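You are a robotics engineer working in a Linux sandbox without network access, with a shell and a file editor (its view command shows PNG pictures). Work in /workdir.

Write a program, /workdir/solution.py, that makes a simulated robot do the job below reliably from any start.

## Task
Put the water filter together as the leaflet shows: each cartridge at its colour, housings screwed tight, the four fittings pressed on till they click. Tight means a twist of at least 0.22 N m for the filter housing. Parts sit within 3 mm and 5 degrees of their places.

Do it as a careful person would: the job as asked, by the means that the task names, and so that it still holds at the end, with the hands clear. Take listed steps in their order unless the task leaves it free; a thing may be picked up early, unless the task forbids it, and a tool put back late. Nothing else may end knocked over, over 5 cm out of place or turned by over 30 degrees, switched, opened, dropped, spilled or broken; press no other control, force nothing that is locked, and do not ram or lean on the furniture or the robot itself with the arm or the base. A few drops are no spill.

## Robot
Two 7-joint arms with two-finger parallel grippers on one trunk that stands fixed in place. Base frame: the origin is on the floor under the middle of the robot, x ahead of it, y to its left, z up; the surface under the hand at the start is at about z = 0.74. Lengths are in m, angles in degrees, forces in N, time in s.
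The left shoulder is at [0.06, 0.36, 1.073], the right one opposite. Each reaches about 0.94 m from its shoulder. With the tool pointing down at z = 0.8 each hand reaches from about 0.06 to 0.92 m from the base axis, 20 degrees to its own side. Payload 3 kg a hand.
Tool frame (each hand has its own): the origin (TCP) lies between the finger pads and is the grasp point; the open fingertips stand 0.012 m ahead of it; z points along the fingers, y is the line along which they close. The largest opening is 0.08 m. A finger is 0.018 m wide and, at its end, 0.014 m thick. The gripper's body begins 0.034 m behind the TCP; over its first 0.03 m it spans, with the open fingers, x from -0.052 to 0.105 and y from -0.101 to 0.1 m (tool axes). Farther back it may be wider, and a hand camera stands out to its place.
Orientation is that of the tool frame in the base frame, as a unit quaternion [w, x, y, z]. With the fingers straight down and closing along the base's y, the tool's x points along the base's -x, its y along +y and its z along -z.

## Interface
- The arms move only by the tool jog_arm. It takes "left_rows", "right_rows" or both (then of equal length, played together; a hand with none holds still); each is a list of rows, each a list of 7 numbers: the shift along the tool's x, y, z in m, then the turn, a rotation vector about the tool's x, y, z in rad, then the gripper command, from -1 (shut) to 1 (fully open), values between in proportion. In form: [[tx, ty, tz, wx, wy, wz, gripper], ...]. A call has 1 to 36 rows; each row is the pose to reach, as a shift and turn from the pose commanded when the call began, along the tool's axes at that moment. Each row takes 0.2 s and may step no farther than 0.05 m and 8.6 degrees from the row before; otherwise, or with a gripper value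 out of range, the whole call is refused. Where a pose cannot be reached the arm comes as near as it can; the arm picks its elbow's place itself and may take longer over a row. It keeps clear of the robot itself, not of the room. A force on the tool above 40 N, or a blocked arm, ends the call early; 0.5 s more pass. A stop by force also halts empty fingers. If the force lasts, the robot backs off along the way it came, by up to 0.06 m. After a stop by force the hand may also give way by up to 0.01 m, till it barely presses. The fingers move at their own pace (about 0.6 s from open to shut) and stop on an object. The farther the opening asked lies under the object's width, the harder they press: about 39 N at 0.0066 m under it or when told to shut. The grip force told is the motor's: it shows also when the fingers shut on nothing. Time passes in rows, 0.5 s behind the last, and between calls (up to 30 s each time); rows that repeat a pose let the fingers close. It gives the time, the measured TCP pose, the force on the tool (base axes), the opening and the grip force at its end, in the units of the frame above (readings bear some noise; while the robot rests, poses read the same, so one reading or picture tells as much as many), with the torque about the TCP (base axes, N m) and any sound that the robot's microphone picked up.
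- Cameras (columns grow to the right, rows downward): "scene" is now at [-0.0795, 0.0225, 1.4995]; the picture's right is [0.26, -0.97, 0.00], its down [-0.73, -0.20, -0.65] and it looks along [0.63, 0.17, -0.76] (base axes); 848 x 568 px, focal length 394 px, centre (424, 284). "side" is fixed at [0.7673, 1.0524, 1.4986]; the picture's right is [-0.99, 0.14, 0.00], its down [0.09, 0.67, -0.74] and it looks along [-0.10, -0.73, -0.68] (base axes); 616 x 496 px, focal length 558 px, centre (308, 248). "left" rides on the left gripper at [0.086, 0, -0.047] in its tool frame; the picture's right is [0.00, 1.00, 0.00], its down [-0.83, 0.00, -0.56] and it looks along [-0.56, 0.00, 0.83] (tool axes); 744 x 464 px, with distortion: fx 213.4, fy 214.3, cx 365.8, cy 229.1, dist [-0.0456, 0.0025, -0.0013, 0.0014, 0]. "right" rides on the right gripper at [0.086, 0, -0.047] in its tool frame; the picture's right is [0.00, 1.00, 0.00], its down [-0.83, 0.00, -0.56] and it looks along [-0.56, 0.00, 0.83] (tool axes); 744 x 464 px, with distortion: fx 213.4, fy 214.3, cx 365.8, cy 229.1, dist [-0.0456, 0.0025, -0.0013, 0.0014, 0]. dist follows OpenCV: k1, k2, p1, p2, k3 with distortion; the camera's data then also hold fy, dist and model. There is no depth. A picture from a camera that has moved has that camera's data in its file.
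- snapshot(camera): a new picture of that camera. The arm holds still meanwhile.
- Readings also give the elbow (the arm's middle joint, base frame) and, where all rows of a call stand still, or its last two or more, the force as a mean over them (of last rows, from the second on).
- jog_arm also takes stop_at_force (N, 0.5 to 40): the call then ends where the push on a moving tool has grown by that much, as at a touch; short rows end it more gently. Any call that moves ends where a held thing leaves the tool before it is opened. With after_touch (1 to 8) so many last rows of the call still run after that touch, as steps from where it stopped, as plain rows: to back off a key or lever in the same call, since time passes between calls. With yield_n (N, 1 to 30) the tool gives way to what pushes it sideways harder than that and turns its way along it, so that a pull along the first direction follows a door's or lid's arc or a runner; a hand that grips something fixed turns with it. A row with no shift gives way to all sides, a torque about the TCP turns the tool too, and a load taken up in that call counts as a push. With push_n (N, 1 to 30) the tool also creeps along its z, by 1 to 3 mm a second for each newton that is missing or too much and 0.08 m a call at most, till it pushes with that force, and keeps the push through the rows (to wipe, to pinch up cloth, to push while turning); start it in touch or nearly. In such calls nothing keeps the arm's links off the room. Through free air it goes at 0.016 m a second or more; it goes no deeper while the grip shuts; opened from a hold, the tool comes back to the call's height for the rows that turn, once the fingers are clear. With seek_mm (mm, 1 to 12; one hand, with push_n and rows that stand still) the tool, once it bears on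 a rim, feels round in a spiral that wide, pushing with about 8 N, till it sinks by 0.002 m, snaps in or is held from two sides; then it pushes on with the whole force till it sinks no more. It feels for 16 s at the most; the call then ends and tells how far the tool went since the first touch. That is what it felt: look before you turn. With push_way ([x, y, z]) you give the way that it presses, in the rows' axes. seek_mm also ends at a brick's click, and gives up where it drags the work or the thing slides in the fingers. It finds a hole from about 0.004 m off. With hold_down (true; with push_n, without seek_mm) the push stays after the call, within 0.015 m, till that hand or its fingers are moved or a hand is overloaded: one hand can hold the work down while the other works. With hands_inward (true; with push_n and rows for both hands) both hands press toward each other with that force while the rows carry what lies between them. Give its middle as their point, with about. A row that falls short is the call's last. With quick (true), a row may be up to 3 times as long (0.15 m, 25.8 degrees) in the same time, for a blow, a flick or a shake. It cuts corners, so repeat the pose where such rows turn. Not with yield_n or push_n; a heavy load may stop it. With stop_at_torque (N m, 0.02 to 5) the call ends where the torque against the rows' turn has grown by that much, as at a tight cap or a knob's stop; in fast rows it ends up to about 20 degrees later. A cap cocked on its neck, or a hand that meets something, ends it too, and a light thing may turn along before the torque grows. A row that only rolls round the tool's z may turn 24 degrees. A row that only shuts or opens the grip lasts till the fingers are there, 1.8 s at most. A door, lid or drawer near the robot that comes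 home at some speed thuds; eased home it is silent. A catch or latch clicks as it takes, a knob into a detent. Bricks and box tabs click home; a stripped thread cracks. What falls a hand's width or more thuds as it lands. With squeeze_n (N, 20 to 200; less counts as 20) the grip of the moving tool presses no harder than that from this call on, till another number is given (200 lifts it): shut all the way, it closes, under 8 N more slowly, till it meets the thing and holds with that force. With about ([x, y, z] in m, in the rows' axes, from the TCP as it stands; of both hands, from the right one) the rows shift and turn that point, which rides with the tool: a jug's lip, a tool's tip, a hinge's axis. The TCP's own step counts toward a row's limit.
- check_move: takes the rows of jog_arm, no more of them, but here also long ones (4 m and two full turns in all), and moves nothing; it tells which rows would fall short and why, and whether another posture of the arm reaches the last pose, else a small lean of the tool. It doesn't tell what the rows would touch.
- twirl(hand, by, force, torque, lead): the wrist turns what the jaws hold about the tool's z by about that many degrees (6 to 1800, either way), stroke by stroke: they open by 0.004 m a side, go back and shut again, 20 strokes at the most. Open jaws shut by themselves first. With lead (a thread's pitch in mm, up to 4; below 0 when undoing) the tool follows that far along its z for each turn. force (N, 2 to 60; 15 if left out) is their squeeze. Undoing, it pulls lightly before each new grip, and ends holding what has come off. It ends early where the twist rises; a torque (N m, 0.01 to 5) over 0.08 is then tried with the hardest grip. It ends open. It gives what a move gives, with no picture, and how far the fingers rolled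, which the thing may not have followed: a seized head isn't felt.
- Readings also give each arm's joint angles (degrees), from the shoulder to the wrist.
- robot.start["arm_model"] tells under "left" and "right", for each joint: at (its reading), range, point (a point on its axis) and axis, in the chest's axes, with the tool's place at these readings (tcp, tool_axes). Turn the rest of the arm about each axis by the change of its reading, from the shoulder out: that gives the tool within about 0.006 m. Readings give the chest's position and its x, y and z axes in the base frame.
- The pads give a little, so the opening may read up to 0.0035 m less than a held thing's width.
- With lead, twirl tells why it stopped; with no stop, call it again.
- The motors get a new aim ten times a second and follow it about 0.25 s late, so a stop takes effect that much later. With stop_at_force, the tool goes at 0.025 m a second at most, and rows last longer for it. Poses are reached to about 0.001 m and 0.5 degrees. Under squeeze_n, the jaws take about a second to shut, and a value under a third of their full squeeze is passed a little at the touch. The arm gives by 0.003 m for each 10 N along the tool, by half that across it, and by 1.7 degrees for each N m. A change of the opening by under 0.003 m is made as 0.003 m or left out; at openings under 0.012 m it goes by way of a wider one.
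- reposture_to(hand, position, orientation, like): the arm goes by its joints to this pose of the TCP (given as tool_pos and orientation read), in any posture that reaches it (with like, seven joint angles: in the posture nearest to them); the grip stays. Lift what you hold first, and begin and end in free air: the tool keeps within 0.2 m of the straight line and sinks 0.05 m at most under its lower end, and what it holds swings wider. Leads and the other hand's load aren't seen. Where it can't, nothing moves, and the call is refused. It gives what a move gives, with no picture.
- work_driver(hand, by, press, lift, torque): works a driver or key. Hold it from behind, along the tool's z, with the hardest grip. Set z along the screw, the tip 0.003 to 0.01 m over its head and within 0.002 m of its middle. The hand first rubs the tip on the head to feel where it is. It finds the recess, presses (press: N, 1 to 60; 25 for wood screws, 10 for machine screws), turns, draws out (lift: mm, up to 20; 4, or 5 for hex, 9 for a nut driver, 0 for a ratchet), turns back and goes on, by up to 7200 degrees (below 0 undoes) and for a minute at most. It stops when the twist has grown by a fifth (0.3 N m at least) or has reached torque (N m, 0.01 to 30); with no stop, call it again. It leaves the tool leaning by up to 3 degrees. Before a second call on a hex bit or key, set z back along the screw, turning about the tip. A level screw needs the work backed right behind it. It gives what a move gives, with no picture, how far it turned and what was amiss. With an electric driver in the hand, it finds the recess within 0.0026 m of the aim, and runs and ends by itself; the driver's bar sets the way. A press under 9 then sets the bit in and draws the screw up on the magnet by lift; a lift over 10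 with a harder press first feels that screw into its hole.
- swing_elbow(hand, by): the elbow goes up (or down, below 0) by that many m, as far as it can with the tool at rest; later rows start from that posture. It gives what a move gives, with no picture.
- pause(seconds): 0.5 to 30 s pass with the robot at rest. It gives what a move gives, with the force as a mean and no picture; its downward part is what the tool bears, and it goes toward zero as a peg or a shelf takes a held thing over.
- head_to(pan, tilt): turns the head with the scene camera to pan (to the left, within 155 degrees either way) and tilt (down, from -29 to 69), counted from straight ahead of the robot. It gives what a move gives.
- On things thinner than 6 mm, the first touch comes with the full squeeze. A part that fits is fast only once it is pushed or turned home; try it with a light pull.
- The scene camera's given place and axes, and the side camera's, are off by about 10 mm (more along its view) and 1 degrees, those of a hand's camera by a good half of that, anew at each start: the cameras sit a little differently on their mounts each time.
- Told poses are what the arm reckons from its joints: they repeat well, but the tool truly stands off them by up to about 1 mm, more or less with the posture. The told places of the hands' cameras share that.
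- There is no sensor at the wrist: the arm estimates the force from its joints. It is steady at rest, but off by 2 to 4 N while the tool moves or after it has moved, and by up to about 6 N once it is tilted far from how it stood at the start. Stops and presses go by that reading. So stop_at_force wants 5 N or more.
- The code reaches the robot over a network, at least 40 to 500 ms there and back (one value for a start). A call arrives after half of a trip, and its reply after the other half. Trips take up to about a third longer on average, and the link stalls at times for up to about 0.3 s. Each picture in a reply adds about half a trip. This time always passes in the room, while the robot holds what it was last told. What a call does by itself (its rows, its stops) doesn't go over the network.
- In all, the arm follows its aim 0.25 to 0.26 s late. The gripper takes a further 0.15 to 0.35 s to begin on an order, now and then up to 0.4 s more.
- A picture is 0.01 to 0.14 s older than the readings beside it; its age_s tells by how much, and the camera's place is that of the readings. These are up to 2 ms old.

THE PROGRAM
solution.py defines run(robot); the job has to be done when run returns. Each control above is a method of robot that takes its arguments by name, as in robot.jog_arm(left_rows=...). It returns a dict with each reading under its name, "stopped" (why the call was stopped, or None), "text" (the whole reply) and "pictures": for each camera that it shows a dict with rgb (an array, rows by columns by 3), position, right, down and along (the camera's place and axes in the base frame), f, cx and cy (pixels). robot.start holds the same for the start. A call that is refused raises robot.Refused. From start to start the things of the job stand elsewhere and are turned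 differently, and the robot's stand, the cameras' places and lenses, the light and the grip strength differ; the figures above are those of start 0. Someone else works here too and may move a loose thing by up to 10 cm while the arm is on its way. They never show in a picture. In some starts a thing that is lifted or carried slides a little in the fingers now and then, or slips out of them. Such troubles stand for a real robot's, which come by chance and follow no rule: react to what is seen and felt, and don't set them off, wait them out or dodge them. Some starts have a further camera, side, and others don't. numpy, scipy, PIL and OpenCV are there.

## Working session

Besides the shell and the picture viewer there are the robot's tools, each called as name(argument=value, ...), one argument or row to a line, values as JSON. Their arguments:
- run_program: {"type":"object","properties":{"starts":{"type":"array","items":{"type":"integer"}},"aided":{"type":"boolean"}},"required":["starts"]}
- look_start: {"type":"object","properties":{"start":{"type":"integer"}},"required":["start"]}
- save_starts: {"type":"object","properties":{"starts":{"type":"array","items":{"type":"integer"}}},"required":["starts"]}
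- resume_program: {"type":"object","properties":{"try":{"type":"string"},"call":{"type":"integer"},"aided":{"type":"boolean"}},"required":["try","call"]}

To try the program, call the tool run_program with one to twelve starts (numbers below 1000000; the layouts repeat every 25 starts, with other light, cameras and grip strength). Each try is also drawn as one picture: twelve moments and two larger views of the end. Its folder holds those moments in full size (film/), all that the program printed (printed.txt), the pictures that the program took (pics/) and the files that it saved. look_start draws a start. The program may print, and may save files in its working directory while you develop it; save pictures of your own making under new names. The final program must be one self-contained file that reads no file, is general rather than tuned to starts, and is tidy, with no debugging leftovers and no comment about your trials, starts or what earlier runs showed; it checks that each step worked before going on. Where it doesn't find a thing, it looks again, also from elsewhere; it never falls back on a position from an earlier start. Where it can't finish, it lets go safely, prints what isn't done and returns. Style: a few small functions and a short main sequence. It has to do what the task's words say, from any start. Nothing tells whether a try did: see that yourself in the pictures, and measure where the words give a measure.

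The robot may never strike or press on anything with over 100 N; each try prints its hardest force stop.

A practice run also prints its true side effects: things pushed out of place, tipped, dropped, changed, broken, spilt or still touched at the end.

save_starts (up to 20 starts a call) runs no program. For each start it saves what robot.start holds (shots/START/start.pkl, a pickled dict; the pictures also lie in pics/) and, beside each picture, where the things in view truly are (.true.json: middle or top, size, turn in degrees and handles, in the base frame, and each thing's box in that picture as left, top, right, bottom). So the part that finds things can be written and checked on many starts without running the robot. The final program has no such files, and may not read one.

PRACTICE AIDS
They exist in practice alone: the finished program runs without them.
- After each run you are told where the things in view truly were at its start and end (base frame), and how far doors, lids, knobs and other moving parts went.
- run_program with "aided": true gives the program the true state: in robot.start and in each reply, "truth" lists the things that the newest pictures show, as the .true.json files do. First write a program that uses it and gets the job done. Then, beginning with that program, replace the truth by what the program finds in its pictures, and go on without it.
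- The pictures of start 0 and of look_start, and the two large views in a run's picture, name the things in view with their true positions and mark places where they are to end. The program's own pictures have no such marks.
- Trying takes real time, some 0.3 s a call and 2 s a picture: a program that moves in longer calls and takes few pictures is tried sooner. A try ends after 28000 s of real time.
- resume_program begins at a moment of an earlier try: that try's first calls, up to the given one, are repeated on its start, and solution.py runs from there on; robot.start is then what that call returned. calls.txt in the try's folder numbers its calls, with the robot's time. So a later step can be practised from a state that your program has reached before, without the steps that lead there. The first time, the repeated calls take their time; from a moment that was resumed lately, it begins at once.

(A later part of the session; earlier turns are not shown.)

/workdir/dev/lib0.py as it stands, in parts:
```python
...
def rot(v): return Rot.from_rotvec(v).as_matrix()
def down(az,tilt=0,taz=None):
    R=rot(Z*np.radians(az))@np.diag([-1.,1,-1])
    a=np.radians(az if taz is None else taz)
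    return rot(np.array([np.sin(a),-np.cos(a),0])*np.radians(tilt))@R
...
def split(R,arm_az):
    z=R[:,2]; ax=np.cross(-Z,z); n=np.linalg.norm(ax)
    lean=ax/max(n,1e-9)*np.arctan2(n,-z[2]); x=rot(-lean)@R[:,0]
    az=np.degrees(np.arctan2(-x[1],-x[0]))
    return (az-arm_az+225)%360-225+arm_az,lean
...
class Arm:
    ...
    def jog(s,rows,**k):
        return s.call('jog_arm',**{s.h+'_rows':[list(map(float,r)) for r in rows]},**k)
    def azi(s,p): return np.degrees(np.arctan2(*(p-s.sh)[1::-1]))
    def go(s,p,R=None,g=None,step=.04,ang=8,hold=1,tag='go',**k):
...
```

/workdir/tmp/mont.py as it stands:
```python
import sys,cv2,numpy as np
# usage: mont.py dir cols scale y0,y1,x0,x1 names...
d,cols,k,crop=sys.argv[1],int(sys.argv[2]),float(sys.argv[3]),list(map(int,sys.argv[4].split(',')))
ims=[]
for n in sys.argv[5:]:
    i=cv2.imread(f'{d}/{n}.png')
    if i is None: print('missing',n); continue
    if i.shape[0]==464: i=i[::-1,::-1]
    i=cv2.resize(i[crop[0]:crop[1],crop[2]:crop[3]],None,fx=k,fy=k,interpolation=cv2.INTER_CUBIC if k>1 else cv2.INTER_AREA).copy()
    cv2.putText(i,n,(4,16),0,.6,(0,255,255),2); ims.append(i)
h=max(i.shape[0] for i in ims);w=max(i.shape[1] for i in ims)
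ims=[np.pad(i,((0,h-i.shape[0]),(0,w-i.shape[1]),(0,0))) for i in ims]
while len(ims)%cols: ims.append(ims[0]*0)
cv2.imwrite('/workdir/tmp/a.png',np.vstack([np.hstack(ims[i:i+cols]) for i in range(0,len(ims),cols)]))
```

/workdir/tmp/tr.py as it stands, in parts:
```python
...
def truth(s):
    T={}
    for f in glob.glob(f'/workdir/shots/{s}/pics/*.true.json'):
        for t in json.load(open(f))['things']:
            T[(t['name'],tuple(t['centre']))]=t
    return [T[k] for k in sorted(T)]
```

```bash
cd /workdir; cat runs/017_start3/printed.txt | sed 's/ q \[[^]]*\]//; s/ T \[[^]]*\]//' | cut -c1-220 | head -52
```

```text
go err 0.0005 0.00 t 127.6 [0.7214 0.3552 0.9204] F [0.3, 0.6, 0.5] w 0.0496 0.0  []
go err 0.0015 0.16 t 130.8 [0.7348 0.5712 0.9188] F [2.8, 0.1, 1.2] w 0.0395 0.0  []
go err 0.0007 0.49 t 133.0 [0.7339 0.5706 0.7944] F [0.6, 0.4, 2.6] w 0.0395 0.0  []
go err 0.0007 0.27 t 135.0 [0.7343 0.5713 0.7755] F [0.9, 0.6, 0.5] w 0.0395 0.1  []
  >> s0 0 [0.734, 0.571, 0.762] [0.748, 0.775] -130.0 [0.656, 0.292, 0.765]
close t 136.4 [0.7344 0.5713 0.7756] F [0.9, 0.6, 0.7] w 0.0167 39.7  []
  >> s1 0 [0.734, 0.571, 0.762] [0.748, 0.775] -129.0 [0.656, 0.292, 0.765]
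go err 0.0004 0.27 t 138.5 [0.7341 0.5707 0.7947] F [1.3, 1.1, 0.1] w 0.0167 39.8  []
go err 0.0009 0.44 t 140.0 [0.7336 0.571  0.8858] F [0.7, 0.6, 0.9] w 0.0167 40.3  []
  >> s2 1 [0.734, 0.571, 0.872] [0.858, 0.885] -129.0 [0.656, 0.292, 0.765]
go err 0.0011 0.15 t 141.9 [0.7574 0.4202 0.8499] F [1.6, 2.0, 1.0] w 0.0167 40.2  []
go err 0.0004 0.13 t 143.7 [0.7572 0.4205 0.8191] F [1.9, 0.0, 1.9] w 0.0167 40.5  []
  >> s3 1 [0.757, 0.42, 0.805] [0.792, 0.819] -129.0 [0.656, 0.292, 0.765]
go err 0.0010 0.26 t 146.3 [0.7575 0.4207 0.8098] F [3.4, 1.6, 1.9] w 0.0167 39.9  []
  >> sp0 1 [0.758, 0.42, 0.796] [0.782, 0.809] -129.0 [0.656, 0.292, 0.765]
go err 0.0004 0.42 t 148.3 [0.7573 0.4205 0.8049] F [2.3, 3.6, 3.2] w 0.0167 40.4  []
  >> sp1 1 [0.758, 0.42, 0.791] [0.778, 0.804] -129.0 [0.656, 0.292, 0.765]
go err 0.0018 0.40 t 150.1 [0.7575 0.4204 0.8028] F [3.3, 2.8, 6.1] w 0.0167 40.0  []
  >> sp2 1 [0.758, 0.42, 0.789] [0.776, 0.802] -130.0 [0.656, 0.292, 0.765]
go err 0.0046 0.40 t 152.1 [0.7578 0.4203 0.8026] F [0.7, 2.5, 14.5] w 0.0167 40.3  []
  >> sp3 1 [0.758, 0.42, 0.789] [0.775, 0.802] -129.0 [0.656, 0.292, 0.765]
go err 0.0063 0.33 t 154.3 [0.758  0.4207 0.8012] F [-2.4, 3.2, 24.6] w 0.0165 39.9  ['heard: snap']
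  >> sp4 0 [0.758, 0.42, 0.788] [0.775, 0.801] -129.0 [0.656, 0.292, 0.765]
go err 0.0022 0.15 t 155.6 [0.7581 0.4208 0.801 ] F [-0.7, 3.4, 21.1] w 0.0165 39.8  []
go err 0.0113 0.48 t 158.4 [0.7556 0.4193 0.84  ] F [0.4, 1.0, 1.8] w 0.0395 0.1  []
  >> s4 0 [0.758, 0.42, 0.788] [0.775, 0.801] -129.0 [0.656, 0.292, 0.765]
go err 0.0013 0.00 t 160.0 [0.7567 0.4186 0.9201] F [2.0, 1.3, 0.8] w 0.0395 0.0  []
go err 0.0018 0.32 t 162.0 [0.7627 0.618  0.9193] F [1.2, 0.0, 0.4] w 0.0496 0.0  []
go err 0.0004 0.04 t 164.2 [0.7644 0.6169 0.7981] F [-0.1, 0.0, 2.1] w 0.0496 0.1  []
go err 0.0005 0.04 t 166.5 [0.7645 0.6171 0.7779] F [0.9, 1.2, 1.9] w 0.0496 0.0  []
  >> e0 0 [0.764, 0.617, 0.766] [0.749, 0.784] -129.0 [0.656, 0.292, 0.765]
close t 167.9 [0.7645 0.6171 0.778 ] F [0.9, 1.2, 2.0] w 0.0281 40.1  []
  >> e1 0 [0.765, 0.617, 0.766] [0.749, 0.784] -130.0 [0.656, 0.292, 0.765]
go err 0.0006 0.04 t 170.1 [0.7637 0.6166 0.7983] F [0.3, 1.0, 1.1] w 0.0281 40.0  []
go err 0.0005 0.04 t 171.5 [0.764  0.6175 0.8878] F [1.2, 0.4, 1.9] w 0.0281 40.3  []
  >> e2 0 [0.764, 0.617, 0.876] [0.858, 0.894] -130.0 [0.656, 0.292, 0.765]
go err 0.0010 0.18 t 173.8 [0.7843 0.3879 0.854 ] F [2.2, 0.1, 1.5] w 0.0281 39.9  []
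go err 0.0005 0.33 t 175.7 [0.7837 0.389  0.8216] F [2.2, 1.3, 2.5] w 0.0281 39.6  []
  >> e3 0 [0.784, 0.389, 0.81] [0.792, 0.828] -111.0 [0.656, 0.292, 0.765]
go err 0.0006 0.35 t 178.1 [0.7839 0.3891 0.8118] F [1.9, 1.0, 2.0] w 0.0281 39.7  []
  >> ep0 0 [0.784, 0.388, 0.8] [0.782, 0.818] -111.0 [0.656, 0.292, 0.765]
go err 0.0002 0.43 t 179.9 [0.7836 0.3888 0.8082] F [1.1, 4.2, 1.1] w 0.0281 40.0  []
  >> ep1 0 [0.784, 0.388, 0.796] [0.778, 0.814] -111.0 [0.656, 0.292, 0.765]
go err 0.0014 0.18 t 181.9 [0.7838 0.3888 0.8054] F [1.9, 4.8, 2.2] w 0.0281 39.8  []
  >> ep2 0 [0.784, 0.388, 0.794] [0.776, 0.811] -111.0 [0.656, 0.292, 0.765]
go err 0.0043 0.20 t 183.9 [0.784  0.3888 0.8053] F [-1.2, 4.3, 11.2] w 0.0281 40.2  []
  >> ep3 0 [0.784, 0.388, 0.793] [0.776, 0.811] -111.0 [0.656, 0.292, 0.765]
go err 0.0063 0.43 t 186.1 [0.7839 0.3891 0.8043] F [-5.0, 6.2, 20.7] w 0.0281 39.5  ['heard: snap']
  >> ep4 0 [0.784, 0.388, 0.792] [0.774, 0.81] -112.0 [0.656, 0.292, 0.765]
go err 0.0020 0.26 t 187.3 [0.784  0.3891 0.8043] F [-3.2, 6.0, 17.1] w 0.0279 40.7  []
go err 0.0028 0.98 t 190.6 [0.7841 0.3894 0.8019] F [-3.2, 3.1, 13.9] w 0.0283 39.9  []
  >> e4 0 [0.785, 0.388, 0.792] [0.775, 0.81] -112.0 [0.657, 0.291, 0.765]
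```

```bash
cd /workdir; ls runs/017_start3/pics | head -6; cat runs/017_start3/pics/$(ls runs/017_start3/pics | grep json | head -1) | cut -c1-600; echo; cat tmp/tr.py; cat > tmp/reach.py <<'E'
import sys; sys.path.insert(0,'tmp')
from tr import *
import numpy as np
S=np.array([.06,.36])
for s in range(25):
    T=truth(s); T=T if isinstance(T,list) else list(T.values())
    def g(n): return [np.array(t['centre'][:2]) for t in T if n in t['name']]
    f=lambda L:' '.join('%.2f/%3.0f'%(np.linalg.norm(p-S),np.degrees(np.arctan2(*(p-S)[::-1]))) for p in L)
    b=g('filter base')[0]
    print(s,'v%.3f'%((b[1]-b[0])/2**.5),'C',f(g('cartridge')),'H',f(g('filter housing')),'R',f(g('housing seal')[-1:]),'S',f(g('spout')))
print([ (t['name'],t['centre'],t['size'],t['yaw']) for t in T if 'leaf' in t['name'] or 'board' in t['name']])
E
python tmp/reach.py
```

```text
112_left.json
112_left.png
114_left.json
114_left.png
118_left.json
118_left.png
{"position": [0.679, 0.5055, 0.823], "right": [-0.7651, 0.6438, -0.0032], "down": [0.5299, 0.6326, 0.5649], "along": [0.3657, 0.4306, -0.8251], "f": 213.4, "cx": 365.8, "cy": 229.1, "fy": 214.3, "dist": [-0.0456, 0.0025, -0.0013, 0.0014, 0], "model": "radial", "age_s": 0.04}

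import json,glob,pickle,numpy as np
def truth(s):
    T={}
    for f in glob.glob(f'/workdir/shots/{s}/pics/*.true.json'):
        for t in json.load(open(f))['things']:
            T[(t['name'],tuple(t['centre']))]=t
    return [T[k] for k in sorted(T)]
0 v-0.282 C 0.87/ 11 0.83/  5 0.79/  9 H 0.39/-41 0.40/-25 0.54/-32 R 0.56/  9 S 0.85/ 20
1 v-0.267 C 0.88/ 14 0.85/  7 0.76/  9 H 0.38/-42 0.37/-20 0.53/-32 R 0.57/  6 S 0.81/ 21
2 v-0.281 C 0.89/ 17 0.88/  7 0.78/ 10 H 0.37/-38 0.42/-26 0.55/-33 R 0.56/  8 S 0.79/ 19
3 v-0.258 C 0.86/ 14 0.90/ 10 0.78/ 11 H 0.42/-29 0.52/-43 0.53/-31 R 0.59/ 10 S 0.80/ 23
4 v-0.266 C 0.91/ 16 0.83/ 11 0.80/  7 H 0.49/-46 0.40/-23 0.51/-32 R 0.54/  4 S 0.83/ 23
5 v-0.267 C 0.79/ 14 0.86/ 10 0.73/ 11 H 0.43/-44 0.45/-30 0.54/-34 R 0.59/  9 S 0.80/ 23
6 v-0.296 C 0.87/  7 0.83/ 13 0.80/  7 H 0.36/-30 0.46/-32 0.54/-32 R 0.53/ -1 S 0.82/ 23
7 v-0.281 C 0.83/ 14 0.84/  8 0.76/ 10 H 0.38/-39 0.38/-19 0.55/-30 R 0.57/  7 S 0.76/ 21
8 v-0.281 C 0.84/  6 0.90/ 10 0.79/ 10 H 0.43/-45 0.39/-18 0.53/-32 R 0.56/  8 S 0.80/ 19
9 v-0.298 C 0.89/ 13 0.85/  7 0.81/ 11 H 0.43/-46 0.42/-29 0.53/-30 R 0.62/ 10 S 0.84/ 21
10 v-0.268 C 0.86/ 11 0.80/  5 0.75/ 12 H 0.36/-23 0.46/-43 0.55/-33 R 0.52/  3 S 0.82/ 23
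11 v-0.269 C 0.88/ 18 0.84/ 10 0.78/  7 H 0.37/-35 0.40/-23 0.54/-33 R 0.55/  8 S 0.79/ 20
12 v-0.256 C 0.84/ 11 0.81/  6 0.75/  8 H 0.45/-43 0.39/-31 0.54/-32 R 0.50/  5 S 0.78/ 20
13 v-0.281 C 0.91/ 16 0.81/ 14 0.83/  8 H 0.39/-46 0.35/-24 0.54/-28 R 0.51/  2 S 0.77/ 22
14 v-0.276 C 0.90/ 17 0.90/  9 0.77/  9 H 0.43/-43 0.37/-30 0.55/-38 R 0.55/  3 S 0.83/ 22
15 v-0.298 C 0.87/ 11 0.81/ 14 0.74/ 10 H 0.42/-44 0.39/-20 0.54/-34 R 0.57/  4 S 0.78/ 21
16 v-0.282 C 0.91/ 13 0.83/ 12 0.79/  5 H 0.38/-36 0.39/-21 0.51/-32 R 0.58/  6 S 0.82/ 24
17 v-0.269 C 0.87/ 16 0.90/ 10 0.85/  6 H 0.41/-41 0.36/-24 0.51/-32 R 0.51/  2 S 0.76/ 22
18 v-0.276 C 0.86/ 14 0.88/  8 0.75/  7 H 0.39/-32 0.49/-47 0.52/-33 R 0.58/  5 S 0.81/ 23
19 v-0.264 C 0.83/ 12 0.88/  7 0.80/  2 H 0.41/-46 0.39/-30 0.52/-33 R 0.61/  7 S 0.82/ 21
20 v-0.276 C 0.83/  6 0.82/ 12 0.76/  8 H 0.43/-44 0.38/-28 0.52/-32 R 0.57/  5 S 0.81/ 21
21 v-0.293 C 0.86/ 13 0.90/ 10 0.79/ 10 H 0.36/-28 0.49/-40 0.53/-31 R 0.52/  3 S 0.80/ 19
22 v-0.278 C 0.87/ 15 0.84/  4 0.76/ 11 H 0.43/-45 0.35/-22 0.53/-30 R 0.59/  9 S 0.82/ 23
23 v-0.293 C 0.86/ 20 0.83/  5 0.77/ 12 H 0.39/-29 0.47/-42 0.54/-28 R 0.57/  4 S 0.76/ 22
24 v-0.293 C 0.81/  5 0.89/  7 0.78/ 11 H 0.37/-30 0.50/-46 0.51/-32 R 0.52/ -0 S 0.78/ 22
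[('feeder leaflet', [0.651, -0.015, 0.873], [0.42, 0.193, 0.265], 45.0)]
```

```bash
cd /workdir; grep -h "stopped in row" runs/009_start3/printed.txt | head -1 | cut -c120-520; cat > dev/e14.py <<'E'
def run(robot):
    L=Arm(robot,'left'); Rr=Arm(robot,'right'); rep=Arm.rep; Arm.rep=lambda s,t='':None
    Rr.go(Rr.p+Z*.08); Rr.go(np.array([.35,-.40,1.15]),down(0))
    cp,cR=L.p,L.R
    def mv(p,R,step=.04,hold=1):
        nonlocal cp,cR
        a0,l0=split(cR,L.azi(cp)); a1,l1=split(R,L.azi(p))
        n=max(1,int(np.ceil(max(np.linalg.norm(p-cp)/step,(abs(a1-a0)+np.degrees(np.linalg.norm(l1-l0)))/8))))
        rows=[[*(cR.T@(p-cp)*t),*Rot.from_matrix(cR.T@rot(l0+(l1-l0)*t)@down(a0+(a1-a0)*t)).as_rotvec(),1] for t in np.arange(1,n+1)/n]
        L.jog(rows+[rows[-1]]*hold); cp,cR=p,R
        return np.r_[(L.p-p)*1000,np.degrees(Rot.from_matrix(L.R@R.T).as_rotvec())].round(1)
    rng=np.random.default_rng(0)
    for k in range(14):
        p=np.array([.62,.36,.95])+rng.uniform(-1,1,3)*[.1,.1,.0]; az=rng.uniform(-100,50); R=down(az,rng.uniform(0,15))
        print(k,mv(p,R),mv(p-Z*.03,R,.01,2),mv(p-Z*.04,R,.002,2),mv(p-Z*.04,R,.002,2))
    R=down(12,50); mv(np.array([.75,.50,.97]),R)
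    for lean in (40,52):
      for d in (.885,.895,.905,.915):
        R=down(12,lean); p=np.array([.06+d*np.cos(.21),.36+d*np.sin(.21),.824])
        r=robot.check_move(left_rows=[[*map(float,cR.T@(p-cp)),*map(float,Rot.from_matrix(cR.T@R).as_rotvec()),1.]])
        print(lean,d,r['text'][:230].replace('\n',' | '))
    print(list(r))
E
cat dev/lib0.py dev/e14.py > solution.py
```

```text
104   4  39 -48] stopped in row 5 (left hand): the force on the tool changed by as much as was asked; the commanded pose now lies on the row's line, as far along as the tool got ["stopped in row 5 (left hand): the force on the tool changed by as much as was asked; the commanded pose now lies on the row's line, as far along as the tool got"]
```

run_program(
  starts=[13],
  aided=true,
)

```text
start 13: the program ran to its end; ended at 131 s after 67 calls; force stops 0; side effects: none; picture: runs/018_start13/film.png
truly, at the start (base frame, m): filter base middle [0.687, 0.29, 0.765], turned -139.0 degrees; housing seal middle [0.574, 0.379, 0.758], turned -144.0 degrees; sediment cartridge middle [0.886, 0.482, 0.785], turned -144.0 degrees; housing seal middle [0.51, 0.332, 0.758], turned -144.0 degrees; carbon cartridge middle [0.935, 0.605, 0.785], turned -118.0 degrees; housing seal middle [0.446, 0.284, 0.758], turned -144.0 degrees; mineral cartridge middle [0.844, 0.555, 0.785], turned -138.0 degrees; filter housing middle [0.538, 0.102, 0.794], turned -131.0 degrees; filter housing middle [0.38, 0.217, 0.794], turned -122.0 degrees; filter housing middle [0.333, 0.079, 0.794], turned -105.0 degrees; spout middle [0.768, 0.653, 0.801], turned -135.0 degrees; tap knob middle [0.665, 0.523, 0.758], turned -135.0 degrees; inlet elbow middle [0.735, 0.601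, 0.766], turned -135.0 degrees; drain stopper middle [0.7, 0.558, 0.762], turned -135.0 degrees; feeder leaflet middle [0.651, -0.015, 0.873], turned 45.0 degrees; seal board middle [0.51, 0.331, 0.749], turned -143.0 degrees
truly, at the end (base frame, m): filter base middle [0.687, 0.29, 0.765], turned -139.0 degrees; housing seal middle [0.574, 0.379, 0.758], turned -144.0 degrees; sediment cartridge middle [0.886, 0.482, 0.785], turned -144.0 degrees; housing seal middle [0.51, 0.332, 0.758], turned -144.0 degrees; carbon cartridge middle [0.935, 0.605, 0.785], turned -118.0 degrees; housing seal middle [0.446, 0.284, 0.758], turned -144.0 degrees; mineral cartridge middle [0.844, 0.555, 0.785], turned -138.0 degrees; filter housing middle [0.538, 0.102, 0.794], turned -131.0 degrees; filter housing middle [0.38, 0.217, 0.794], turned -122.0 degrees; filter housing middle [0.333, 0.079, 0.794], turned -105.0 degrees; spout middle [0.768, 0.653, 0.801], turned -135.0 degrees; tap knob middle [0.665, 0.523, 0.758], turned -135.0 degrees; inlet elbow middle [0.735, 0.601, 0.766], turned -135.0 degrees; drain stopper middle [0.7, 0.558, 0.762], turned -135.0 degrees; fittings board middle [0.721, 0.579, 0.751], turned -135.0 degrees; water filter leaflet middle [0.961, 0.298, 0.873], turned -135.0 degrees
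0 [ 0.4  0.5 -0.1  0.1  0.2 -0.1] [0.1 0.6 0.  0.1 0.3 0.1] [0.1 0.6 0.5 0.1 0.3 0.1] [0.1 0.7 0.6 0.1 0.3 0.1]
1 [ 0.3 -0.  -0.4  0.  -0.2  0.1] [ 0.   0.5  0.2  0.  -0.2  0. ] [ 0.   0.4  0.3  0.  -0.2  0. ] [ 0.   0.4  0.3  0.  -0.2  0. ]
2 [ 0.8  0.3  0.4  0.1  0.2 -0.2] [ 0.3  0.4  0.3  0.1  0.2 -0.1] [ 0.1  0.4  0.   0.1  0.2 -0.1] [ 0.1  0.4  0.1  0.1  0.2 -0.1]
3 [ 0.2  0.5  0.2  0.1 -0.   0.2] [ 0.4  0.9  0.4  0.1 -0.  -0.1] [ 0.4  0.5  0.4  0.1 -0.  -0.1] [ 0.4  0.6  0.5  0.1 -0.  -0.1]
4 [-0.1 -0.1  0.5 -0.1 -0.2  0.3] [ 0.7  0.4 -0.2 -0.1 -0.2  0.2] [ 0.3  0.3  0.  -0.1 -0.2  0.2] [ 0.4  0.3  0.1 -0.1 -0.2  0.2]
5 [ 0.4  1.2 -0.4  0.2  0.  -0.1] [ 0.2  0.7 -0.2  0.2 -0.1 -0.1] [ 0.5  0.8  0.   0.2 -0.1 -0.1] [ 0.5  0.8  0.1  0.2 -0.1 -0.1]
6 [-0.4 -0.2  0.4 -0.   0.2 -0.1] [ 0.4  0.4  0.1 -0.1  0.2 -0.1] [ 0.5  0.5 -0.3 -0.1  0.2 -0.1] [ 0.5  0.5 -0.2 -0.1  0.2 -0.1]
7 [ 0.5  0.9 -0.4  0.1 -0.2  0.1] [-0.1  0.3 -0.1  0.1 -0.2 -0. ] [ 0.4  0.   0.   0.1 -0.2 -0. ] [ 0.4  0.   0.1  0.1 -0.2 -0. ]
8 [ 0.4  0.8  0.2  0.1  0.1 -0.1] [ 0.6  0.7 -0.2  0.1  0.1 -0.1] [ 0.2  0.8  0.4  0.1  0.1 -0. ] [ 0.2  0.8  0.4  0.1  0.1 -0. ]
9 [ 0.3  0.7  0.4 -0.1 -0.1 -0.1] [ 0.3  0.6  0.3 -0.1 -0.1  0. ] [ 0.3  0.5 -0.5 -0.1 -0.1  0. ] [ 0.2  0.5 -0.4 -0.1 -0.1  0. ]
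10 [ 0.3  0.4  0.7  0.2 -0.1  0. ] [ 0.4  0.5  0.   0.  -0.1  0. ] [ 0.5  0.6  0.   0.  -0.1  0. ] [ 0.6  0.6  0.   0.  -0.1  0. ]
11 [-0.1  0.9 -0.5 -0.2 -0.3 -0. ] [ 0.4  0.9 -0.1 -0.2 -0.2 -0.1] [ 0.1  0.6 -0.3 -0.2 -0.2 -0.1] [ 0.1  0.6 -0.3 -0.2 -0.2 -0.1]
12 [0.4 0.4 0.  0.1 0.2 0.1] [ 0.4  0.5 -0.4  0.1  0.1 -0. ] [ 0.3  0.7  0.3  0.1  0.1 -0. ] [ 0.3  0.7  0.3  0.1  0.1 -0. ]
13 [-0.2  1.  -0.3 -0.1  0.   0.1] [ 0.7  0.5  0.  -0.1  0.   0.2] [ 0.6  0.7 -0.7 -0.1  0.   0.2] [ 0.6  0.7 -0.6 -0.1  0.   0.2]
40 0.885 every row is in reach
40 0.895 every row is in reach
40 0.905 every row is in reach
40 0.915 left hand would fall short: row 1 (row 1: the arm is stretched; short by 0.011 m and 0.0 degrees; no clear posture reaches the last pose from here)
52 0.885 every row is in reach
52 0.895 every row is in reach
52 0.905 every row is in reach
52 0.915 left hand would fall short: row 1 (row 1: the arm is stretched; short by 0.005 m and 0.0 degrees; no clear posture reaches the last pose from here)
['stopped', 'text', 'left hand would fall short', 'truth', 'pictures']
```

```bash
cd /workdir; python tmp/mont.py runs/017_start3 3 1.5 20,330,190,570 s0 s3 s4 e0 e3 e5; python -c "
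import pickle;s=pickle.load(open('shots/3/start.pkl','rb'));print(s['arm_model']['left']['range'])"
```

```text
[[-164.0, 164.0], [-99.0, 99.0], [-164.0, 164.0], [6.0, 174.0], [-164.0, 164.0], [-33.0, 179.0], [-209.0, 119.0]]
```

View /workdir/tmp/a.png

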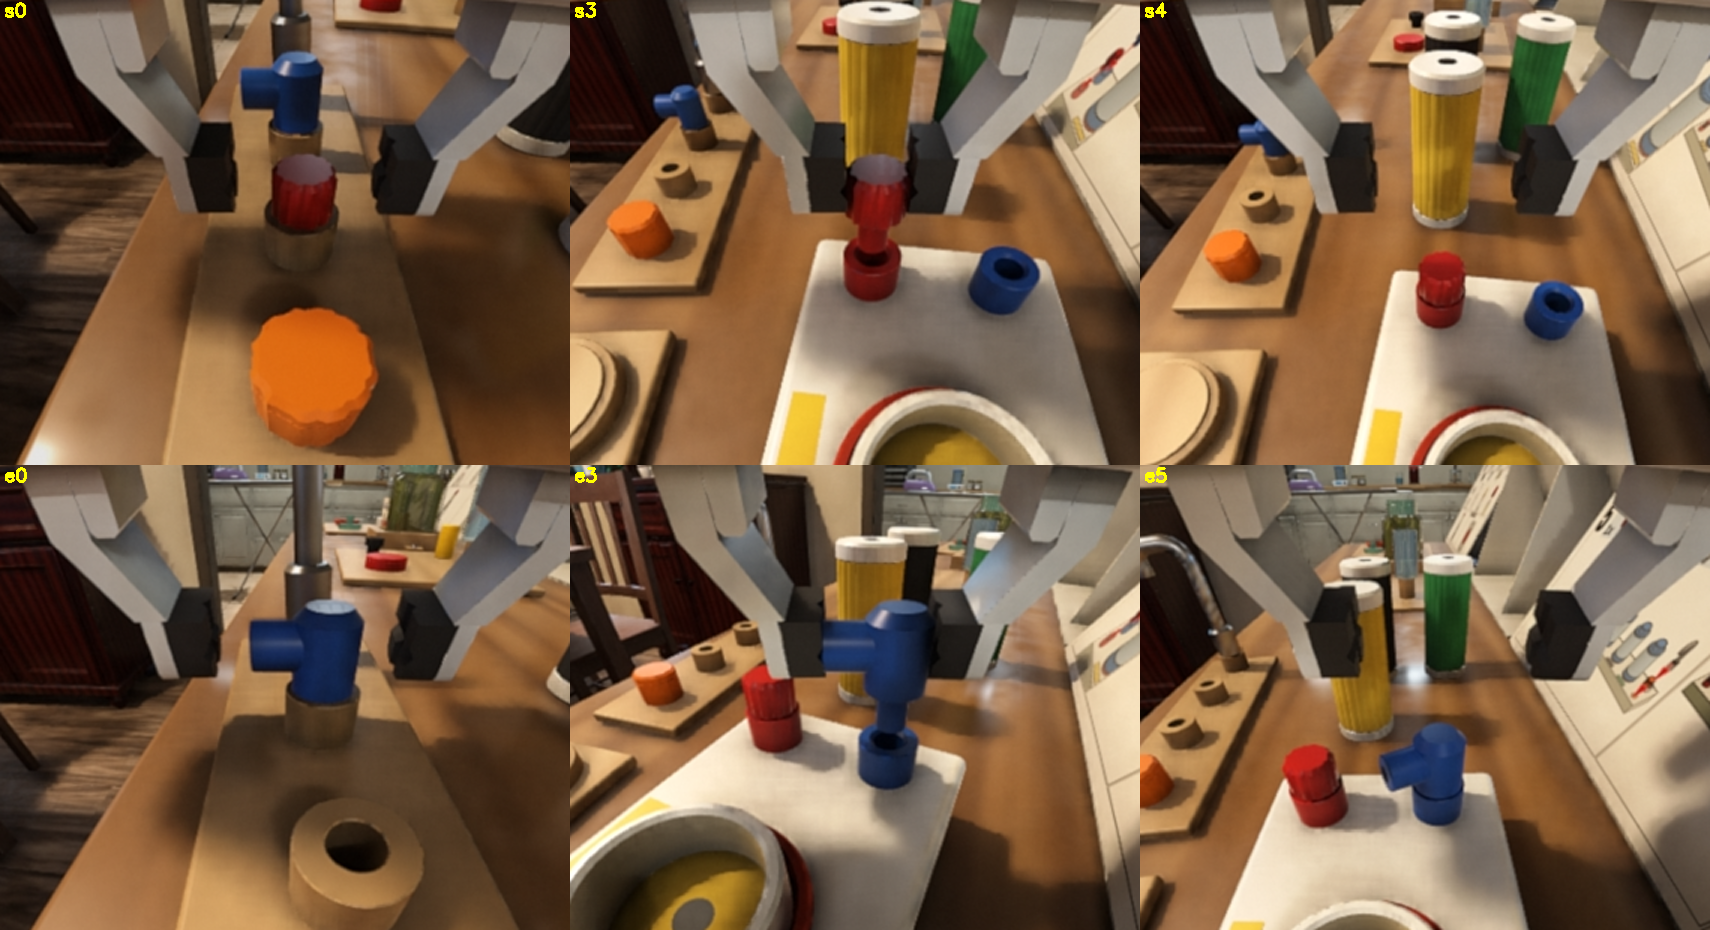

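```bash
cd /workdir && ls . dev tmp runs | head -120 && cat dev/lib0.py && cat dev/kin.py
```

```text
.:
dev
pics
runs
shots
solution.py
start0
tmp

dev:
e1.py
e10.py
e11.py
e12.py
e13.py
e14.py
e2.py
e3.py
e4.py
e5.py
e6.py
e7.py
e8.py
e9.py
kin.py
lib0.py
vis0.py

runs:
003_start3
004_start3
005_start3
006_start3
007_start3
008_start3
009_start3
010_start3
011_start3
011_start4
011_start5
012_start3
013_start3
014_start3
015_start3
016_start3
017_start3
018_start13

tmp:
a.png
b.png
ba.py
ba3.npy
m0.png
m1.png
m2.png
meas.py
mont.py
r2.py
r3.py
reach.py
ring.py
tr.py
truths.py
truths.txt
import numpy as np, cv2, pickle, time
from scipy.spatial.transform import Rotation as Rot
np.set_printoptions(precision=4,suppress=True,linewidth=160)
U=np.array([1,1,0])/2**.5; V=np.array([-1,1,0])/2**.5; Z=np.array([0,0,1.])
def uvz(u,v,z): return u*U+v*V+z*Z
def rot(v): return Rot.from_rotvec(v).as_matrix()
def down(az,tilt=0,taz=None):
    R=rot(Z*np.radians(az))@np.diag([-1.,1,-1])
    a=np.radians(az if taz is None else taz)
    return rot(np.array([np.sin(a),-np.cos(a),0])*np.radians(tilt))@R
CAM=np.array([.0858,0,-.0478])
def split(R,arm_az):
    z=R[:,2]; ax=np.cross(-Z,z); n=np.linalg.norm(ax)
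    lean=ax/max(n,1e-9)*np.arctan2(n,-z[2]); x=rot(-lean)@R[:,0]
    az=np.degrees(np.arctan2(-x[1],-x[0]))
    return (az-arm_az+225)%360-225+arm_az,lean
ST={}
class Arm:
    def __init__(s,robot,hand):
        s.r=robot; s.h=hand
        ST.setdefault('last',robot.start)
        s.g=min(1,s.last[hand+'_gripper_width']/.04-1)
        if s.last[hand+'_finger_force']>3: s.g=-1
        s.sh=np.array([.06,.36 if hand=='left' else -.36,1.073])
    @property
    def last(s): return ST['last']
    @property
    def p(s): return np.array(s.last[s.h+'_tool_pos'])
    @property
    def R(s):
        w,x,y,z=s.last[s.h+'_orientation']; return Rot.from_quat([x,y,z,w]).as_matrix()
    def rep(s,tag=''):
        l=s.last;h=s.h
        print(tag,'t',l['clock'],s.p,'F',l[h+'_ft_force'],'T',l[h+'_ft_torque'],'w',l[h+'_gripper_width'],l[h+'_finger_force'],'q',np.round(l[h+'_joint angles']).astype(int),(l['stopped'] or '')[15:90],s.extra())
    def extra(s):
        return [x for x in s.last['text'].split('\n') if not x.startswith(('left','right','chest','head','clock','stops so','stopped'))]
    def call(s,name,**k):
        ST['last']=getattr(s.r,name)(**k); return s.last
    def jog(s,rows,**k):
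        return s.call('jog_arm',**{s.h+'_rows':[list(map(float,r)) for r in rows]},**k)
    def azi(s,p): return np.degrees(np.arctan2(*(p-s.sh)[1::-1]))
    def go(s,p,R=None,g=None,step=.04,ang=8,hold=1,tag='go',**k):
        if g is not None: s.g=g
        R=s.R if R is None else R
        while True:
            p0,R0=s.p,s.R
            a0,l0=split(R0,s.azi(p0)); a1,l1=split(R,s.azi(p))
            n=max(1,int(np.ceil(max(np.linalg.norm(p-p0)/step,(abs(a1-a0)+np.degrees(np.linalg.norm(l1-l0)))/ang))))
            m=min(n,36-hold,int(170/ang))
            rows=[]
            for i in range(1,m+1):
                t=i/n; Ri=rot(l0+(l1-l0)*t)@down(a0+(a1-a0)*t)
                rows.append([*(R0.T@(p-p0)*t),*Rot.from_matrix(R0.T@Ri).as_rotvec(),s.g])
            s.jog(rows+[rows[-1]]*hold,**k)
            if m==n or s.last['stopped']: break
        e=np.linalg.norm(s.p-p)
        s.rep(tag+' err %.4f %.2f'%(e,np.degrees(Rot.from_matrix(s.R.T@R).magnitude())))
        return s.last
    def snap(s,name,cam=None):
        cam=cam or s.h
        r=s.r.snapshot(camera=cam)
        d=dict(r['pictures'][cam]); d['tool']=(s.p,s.R); d['truth']=r.get('truth'); d['w']=s.last[s.h+'_gripper_width']
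        pickle.dump(d,open(name+'.pkl','wb')); cv2.imwrite(name+'.png',d['rgb'][...,::-1]); return d
    def look(s,name,c,R,**k):
        s.go(c-R@CAM,R,**k); return s.snap(name)
def things(d,name): return [t for t in d['truth'] if name in t['name']]
BO=np.array([.65848,.29446,0]); BY=.7543; BA=np.array([np.cos(BY),np.sin(BY),0]); BB=np.cross(Z,BA)
def bp(a,b,z): return BO+a*BA+b*BB+z*Z
def op(w): return w/.04-1
def fine(L,p,R,**k):
    L.go(p,R,hold=2,**k); L.go(p,R,hold=1,tag='  fine')
def tr(d,name):
    for t in things(d,name): print('   TRUTH',t['name'],t['centre'],t['size'],t['yaw'],t['tilt'],t['foot_top_z'])
import numpy as np, pickle
from scipy.spatial.transform import Rotation as Rot
from scipy.optimize import least_squares
class Kin:
    def __init__(s,start,hand):
        m=start['arm_model'][hand]
        s.at=np.radians(m['at']); s.rng=np.radians(m['range'])
        c=np.array(start['chest position'])
        s.pt=np.array(m['point'])+c; s.ax=np.array(m['axis']); s.ax/=np.linalg.norm(s.ax,axis=1)[:,None]
        s.tcp=np.array(m['tcp'])+c; s.R0=Rot.from_matrix(np.array(m['tool_axes']).T).as_matrix()
    def fk(s,q,full=False):
        R=np.eye(3); t=np.zeros(3); P=[];A=[]
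        for i in range(7):
            P.append(R@s.pt[i]+t); A.append(R@s.ax[i])
            Ri=Rot.from_rotvec(s.ax[i]*(q[i]-s.at[i])).as_matrix()
            t=t+R@(s.pt[i]-Ri@s.pt[i]); R=R@Ri
        if full: return R@s.tcp+t,R@s.R0,np.array(P),np.array(A)
        return R@s.tcp+t,R@s.R0
    def ik(s,p,R,q0,w=1e-3):
        def f(q):
            a,b=s.fk(q)
            return np.r_[a-p,0.2*Rot.from_matrix(b@R.T).as_rotvec(),w*(q-q0)]
        r=least_squares(f,np.clip(q0,s.rng[:,0]+.01,s.rng[:,1]-.01),bounds=(s.rng[:,0],s.rng[:,1]))
        return r.x,np.linalg.norm(r.fun[:6])
```

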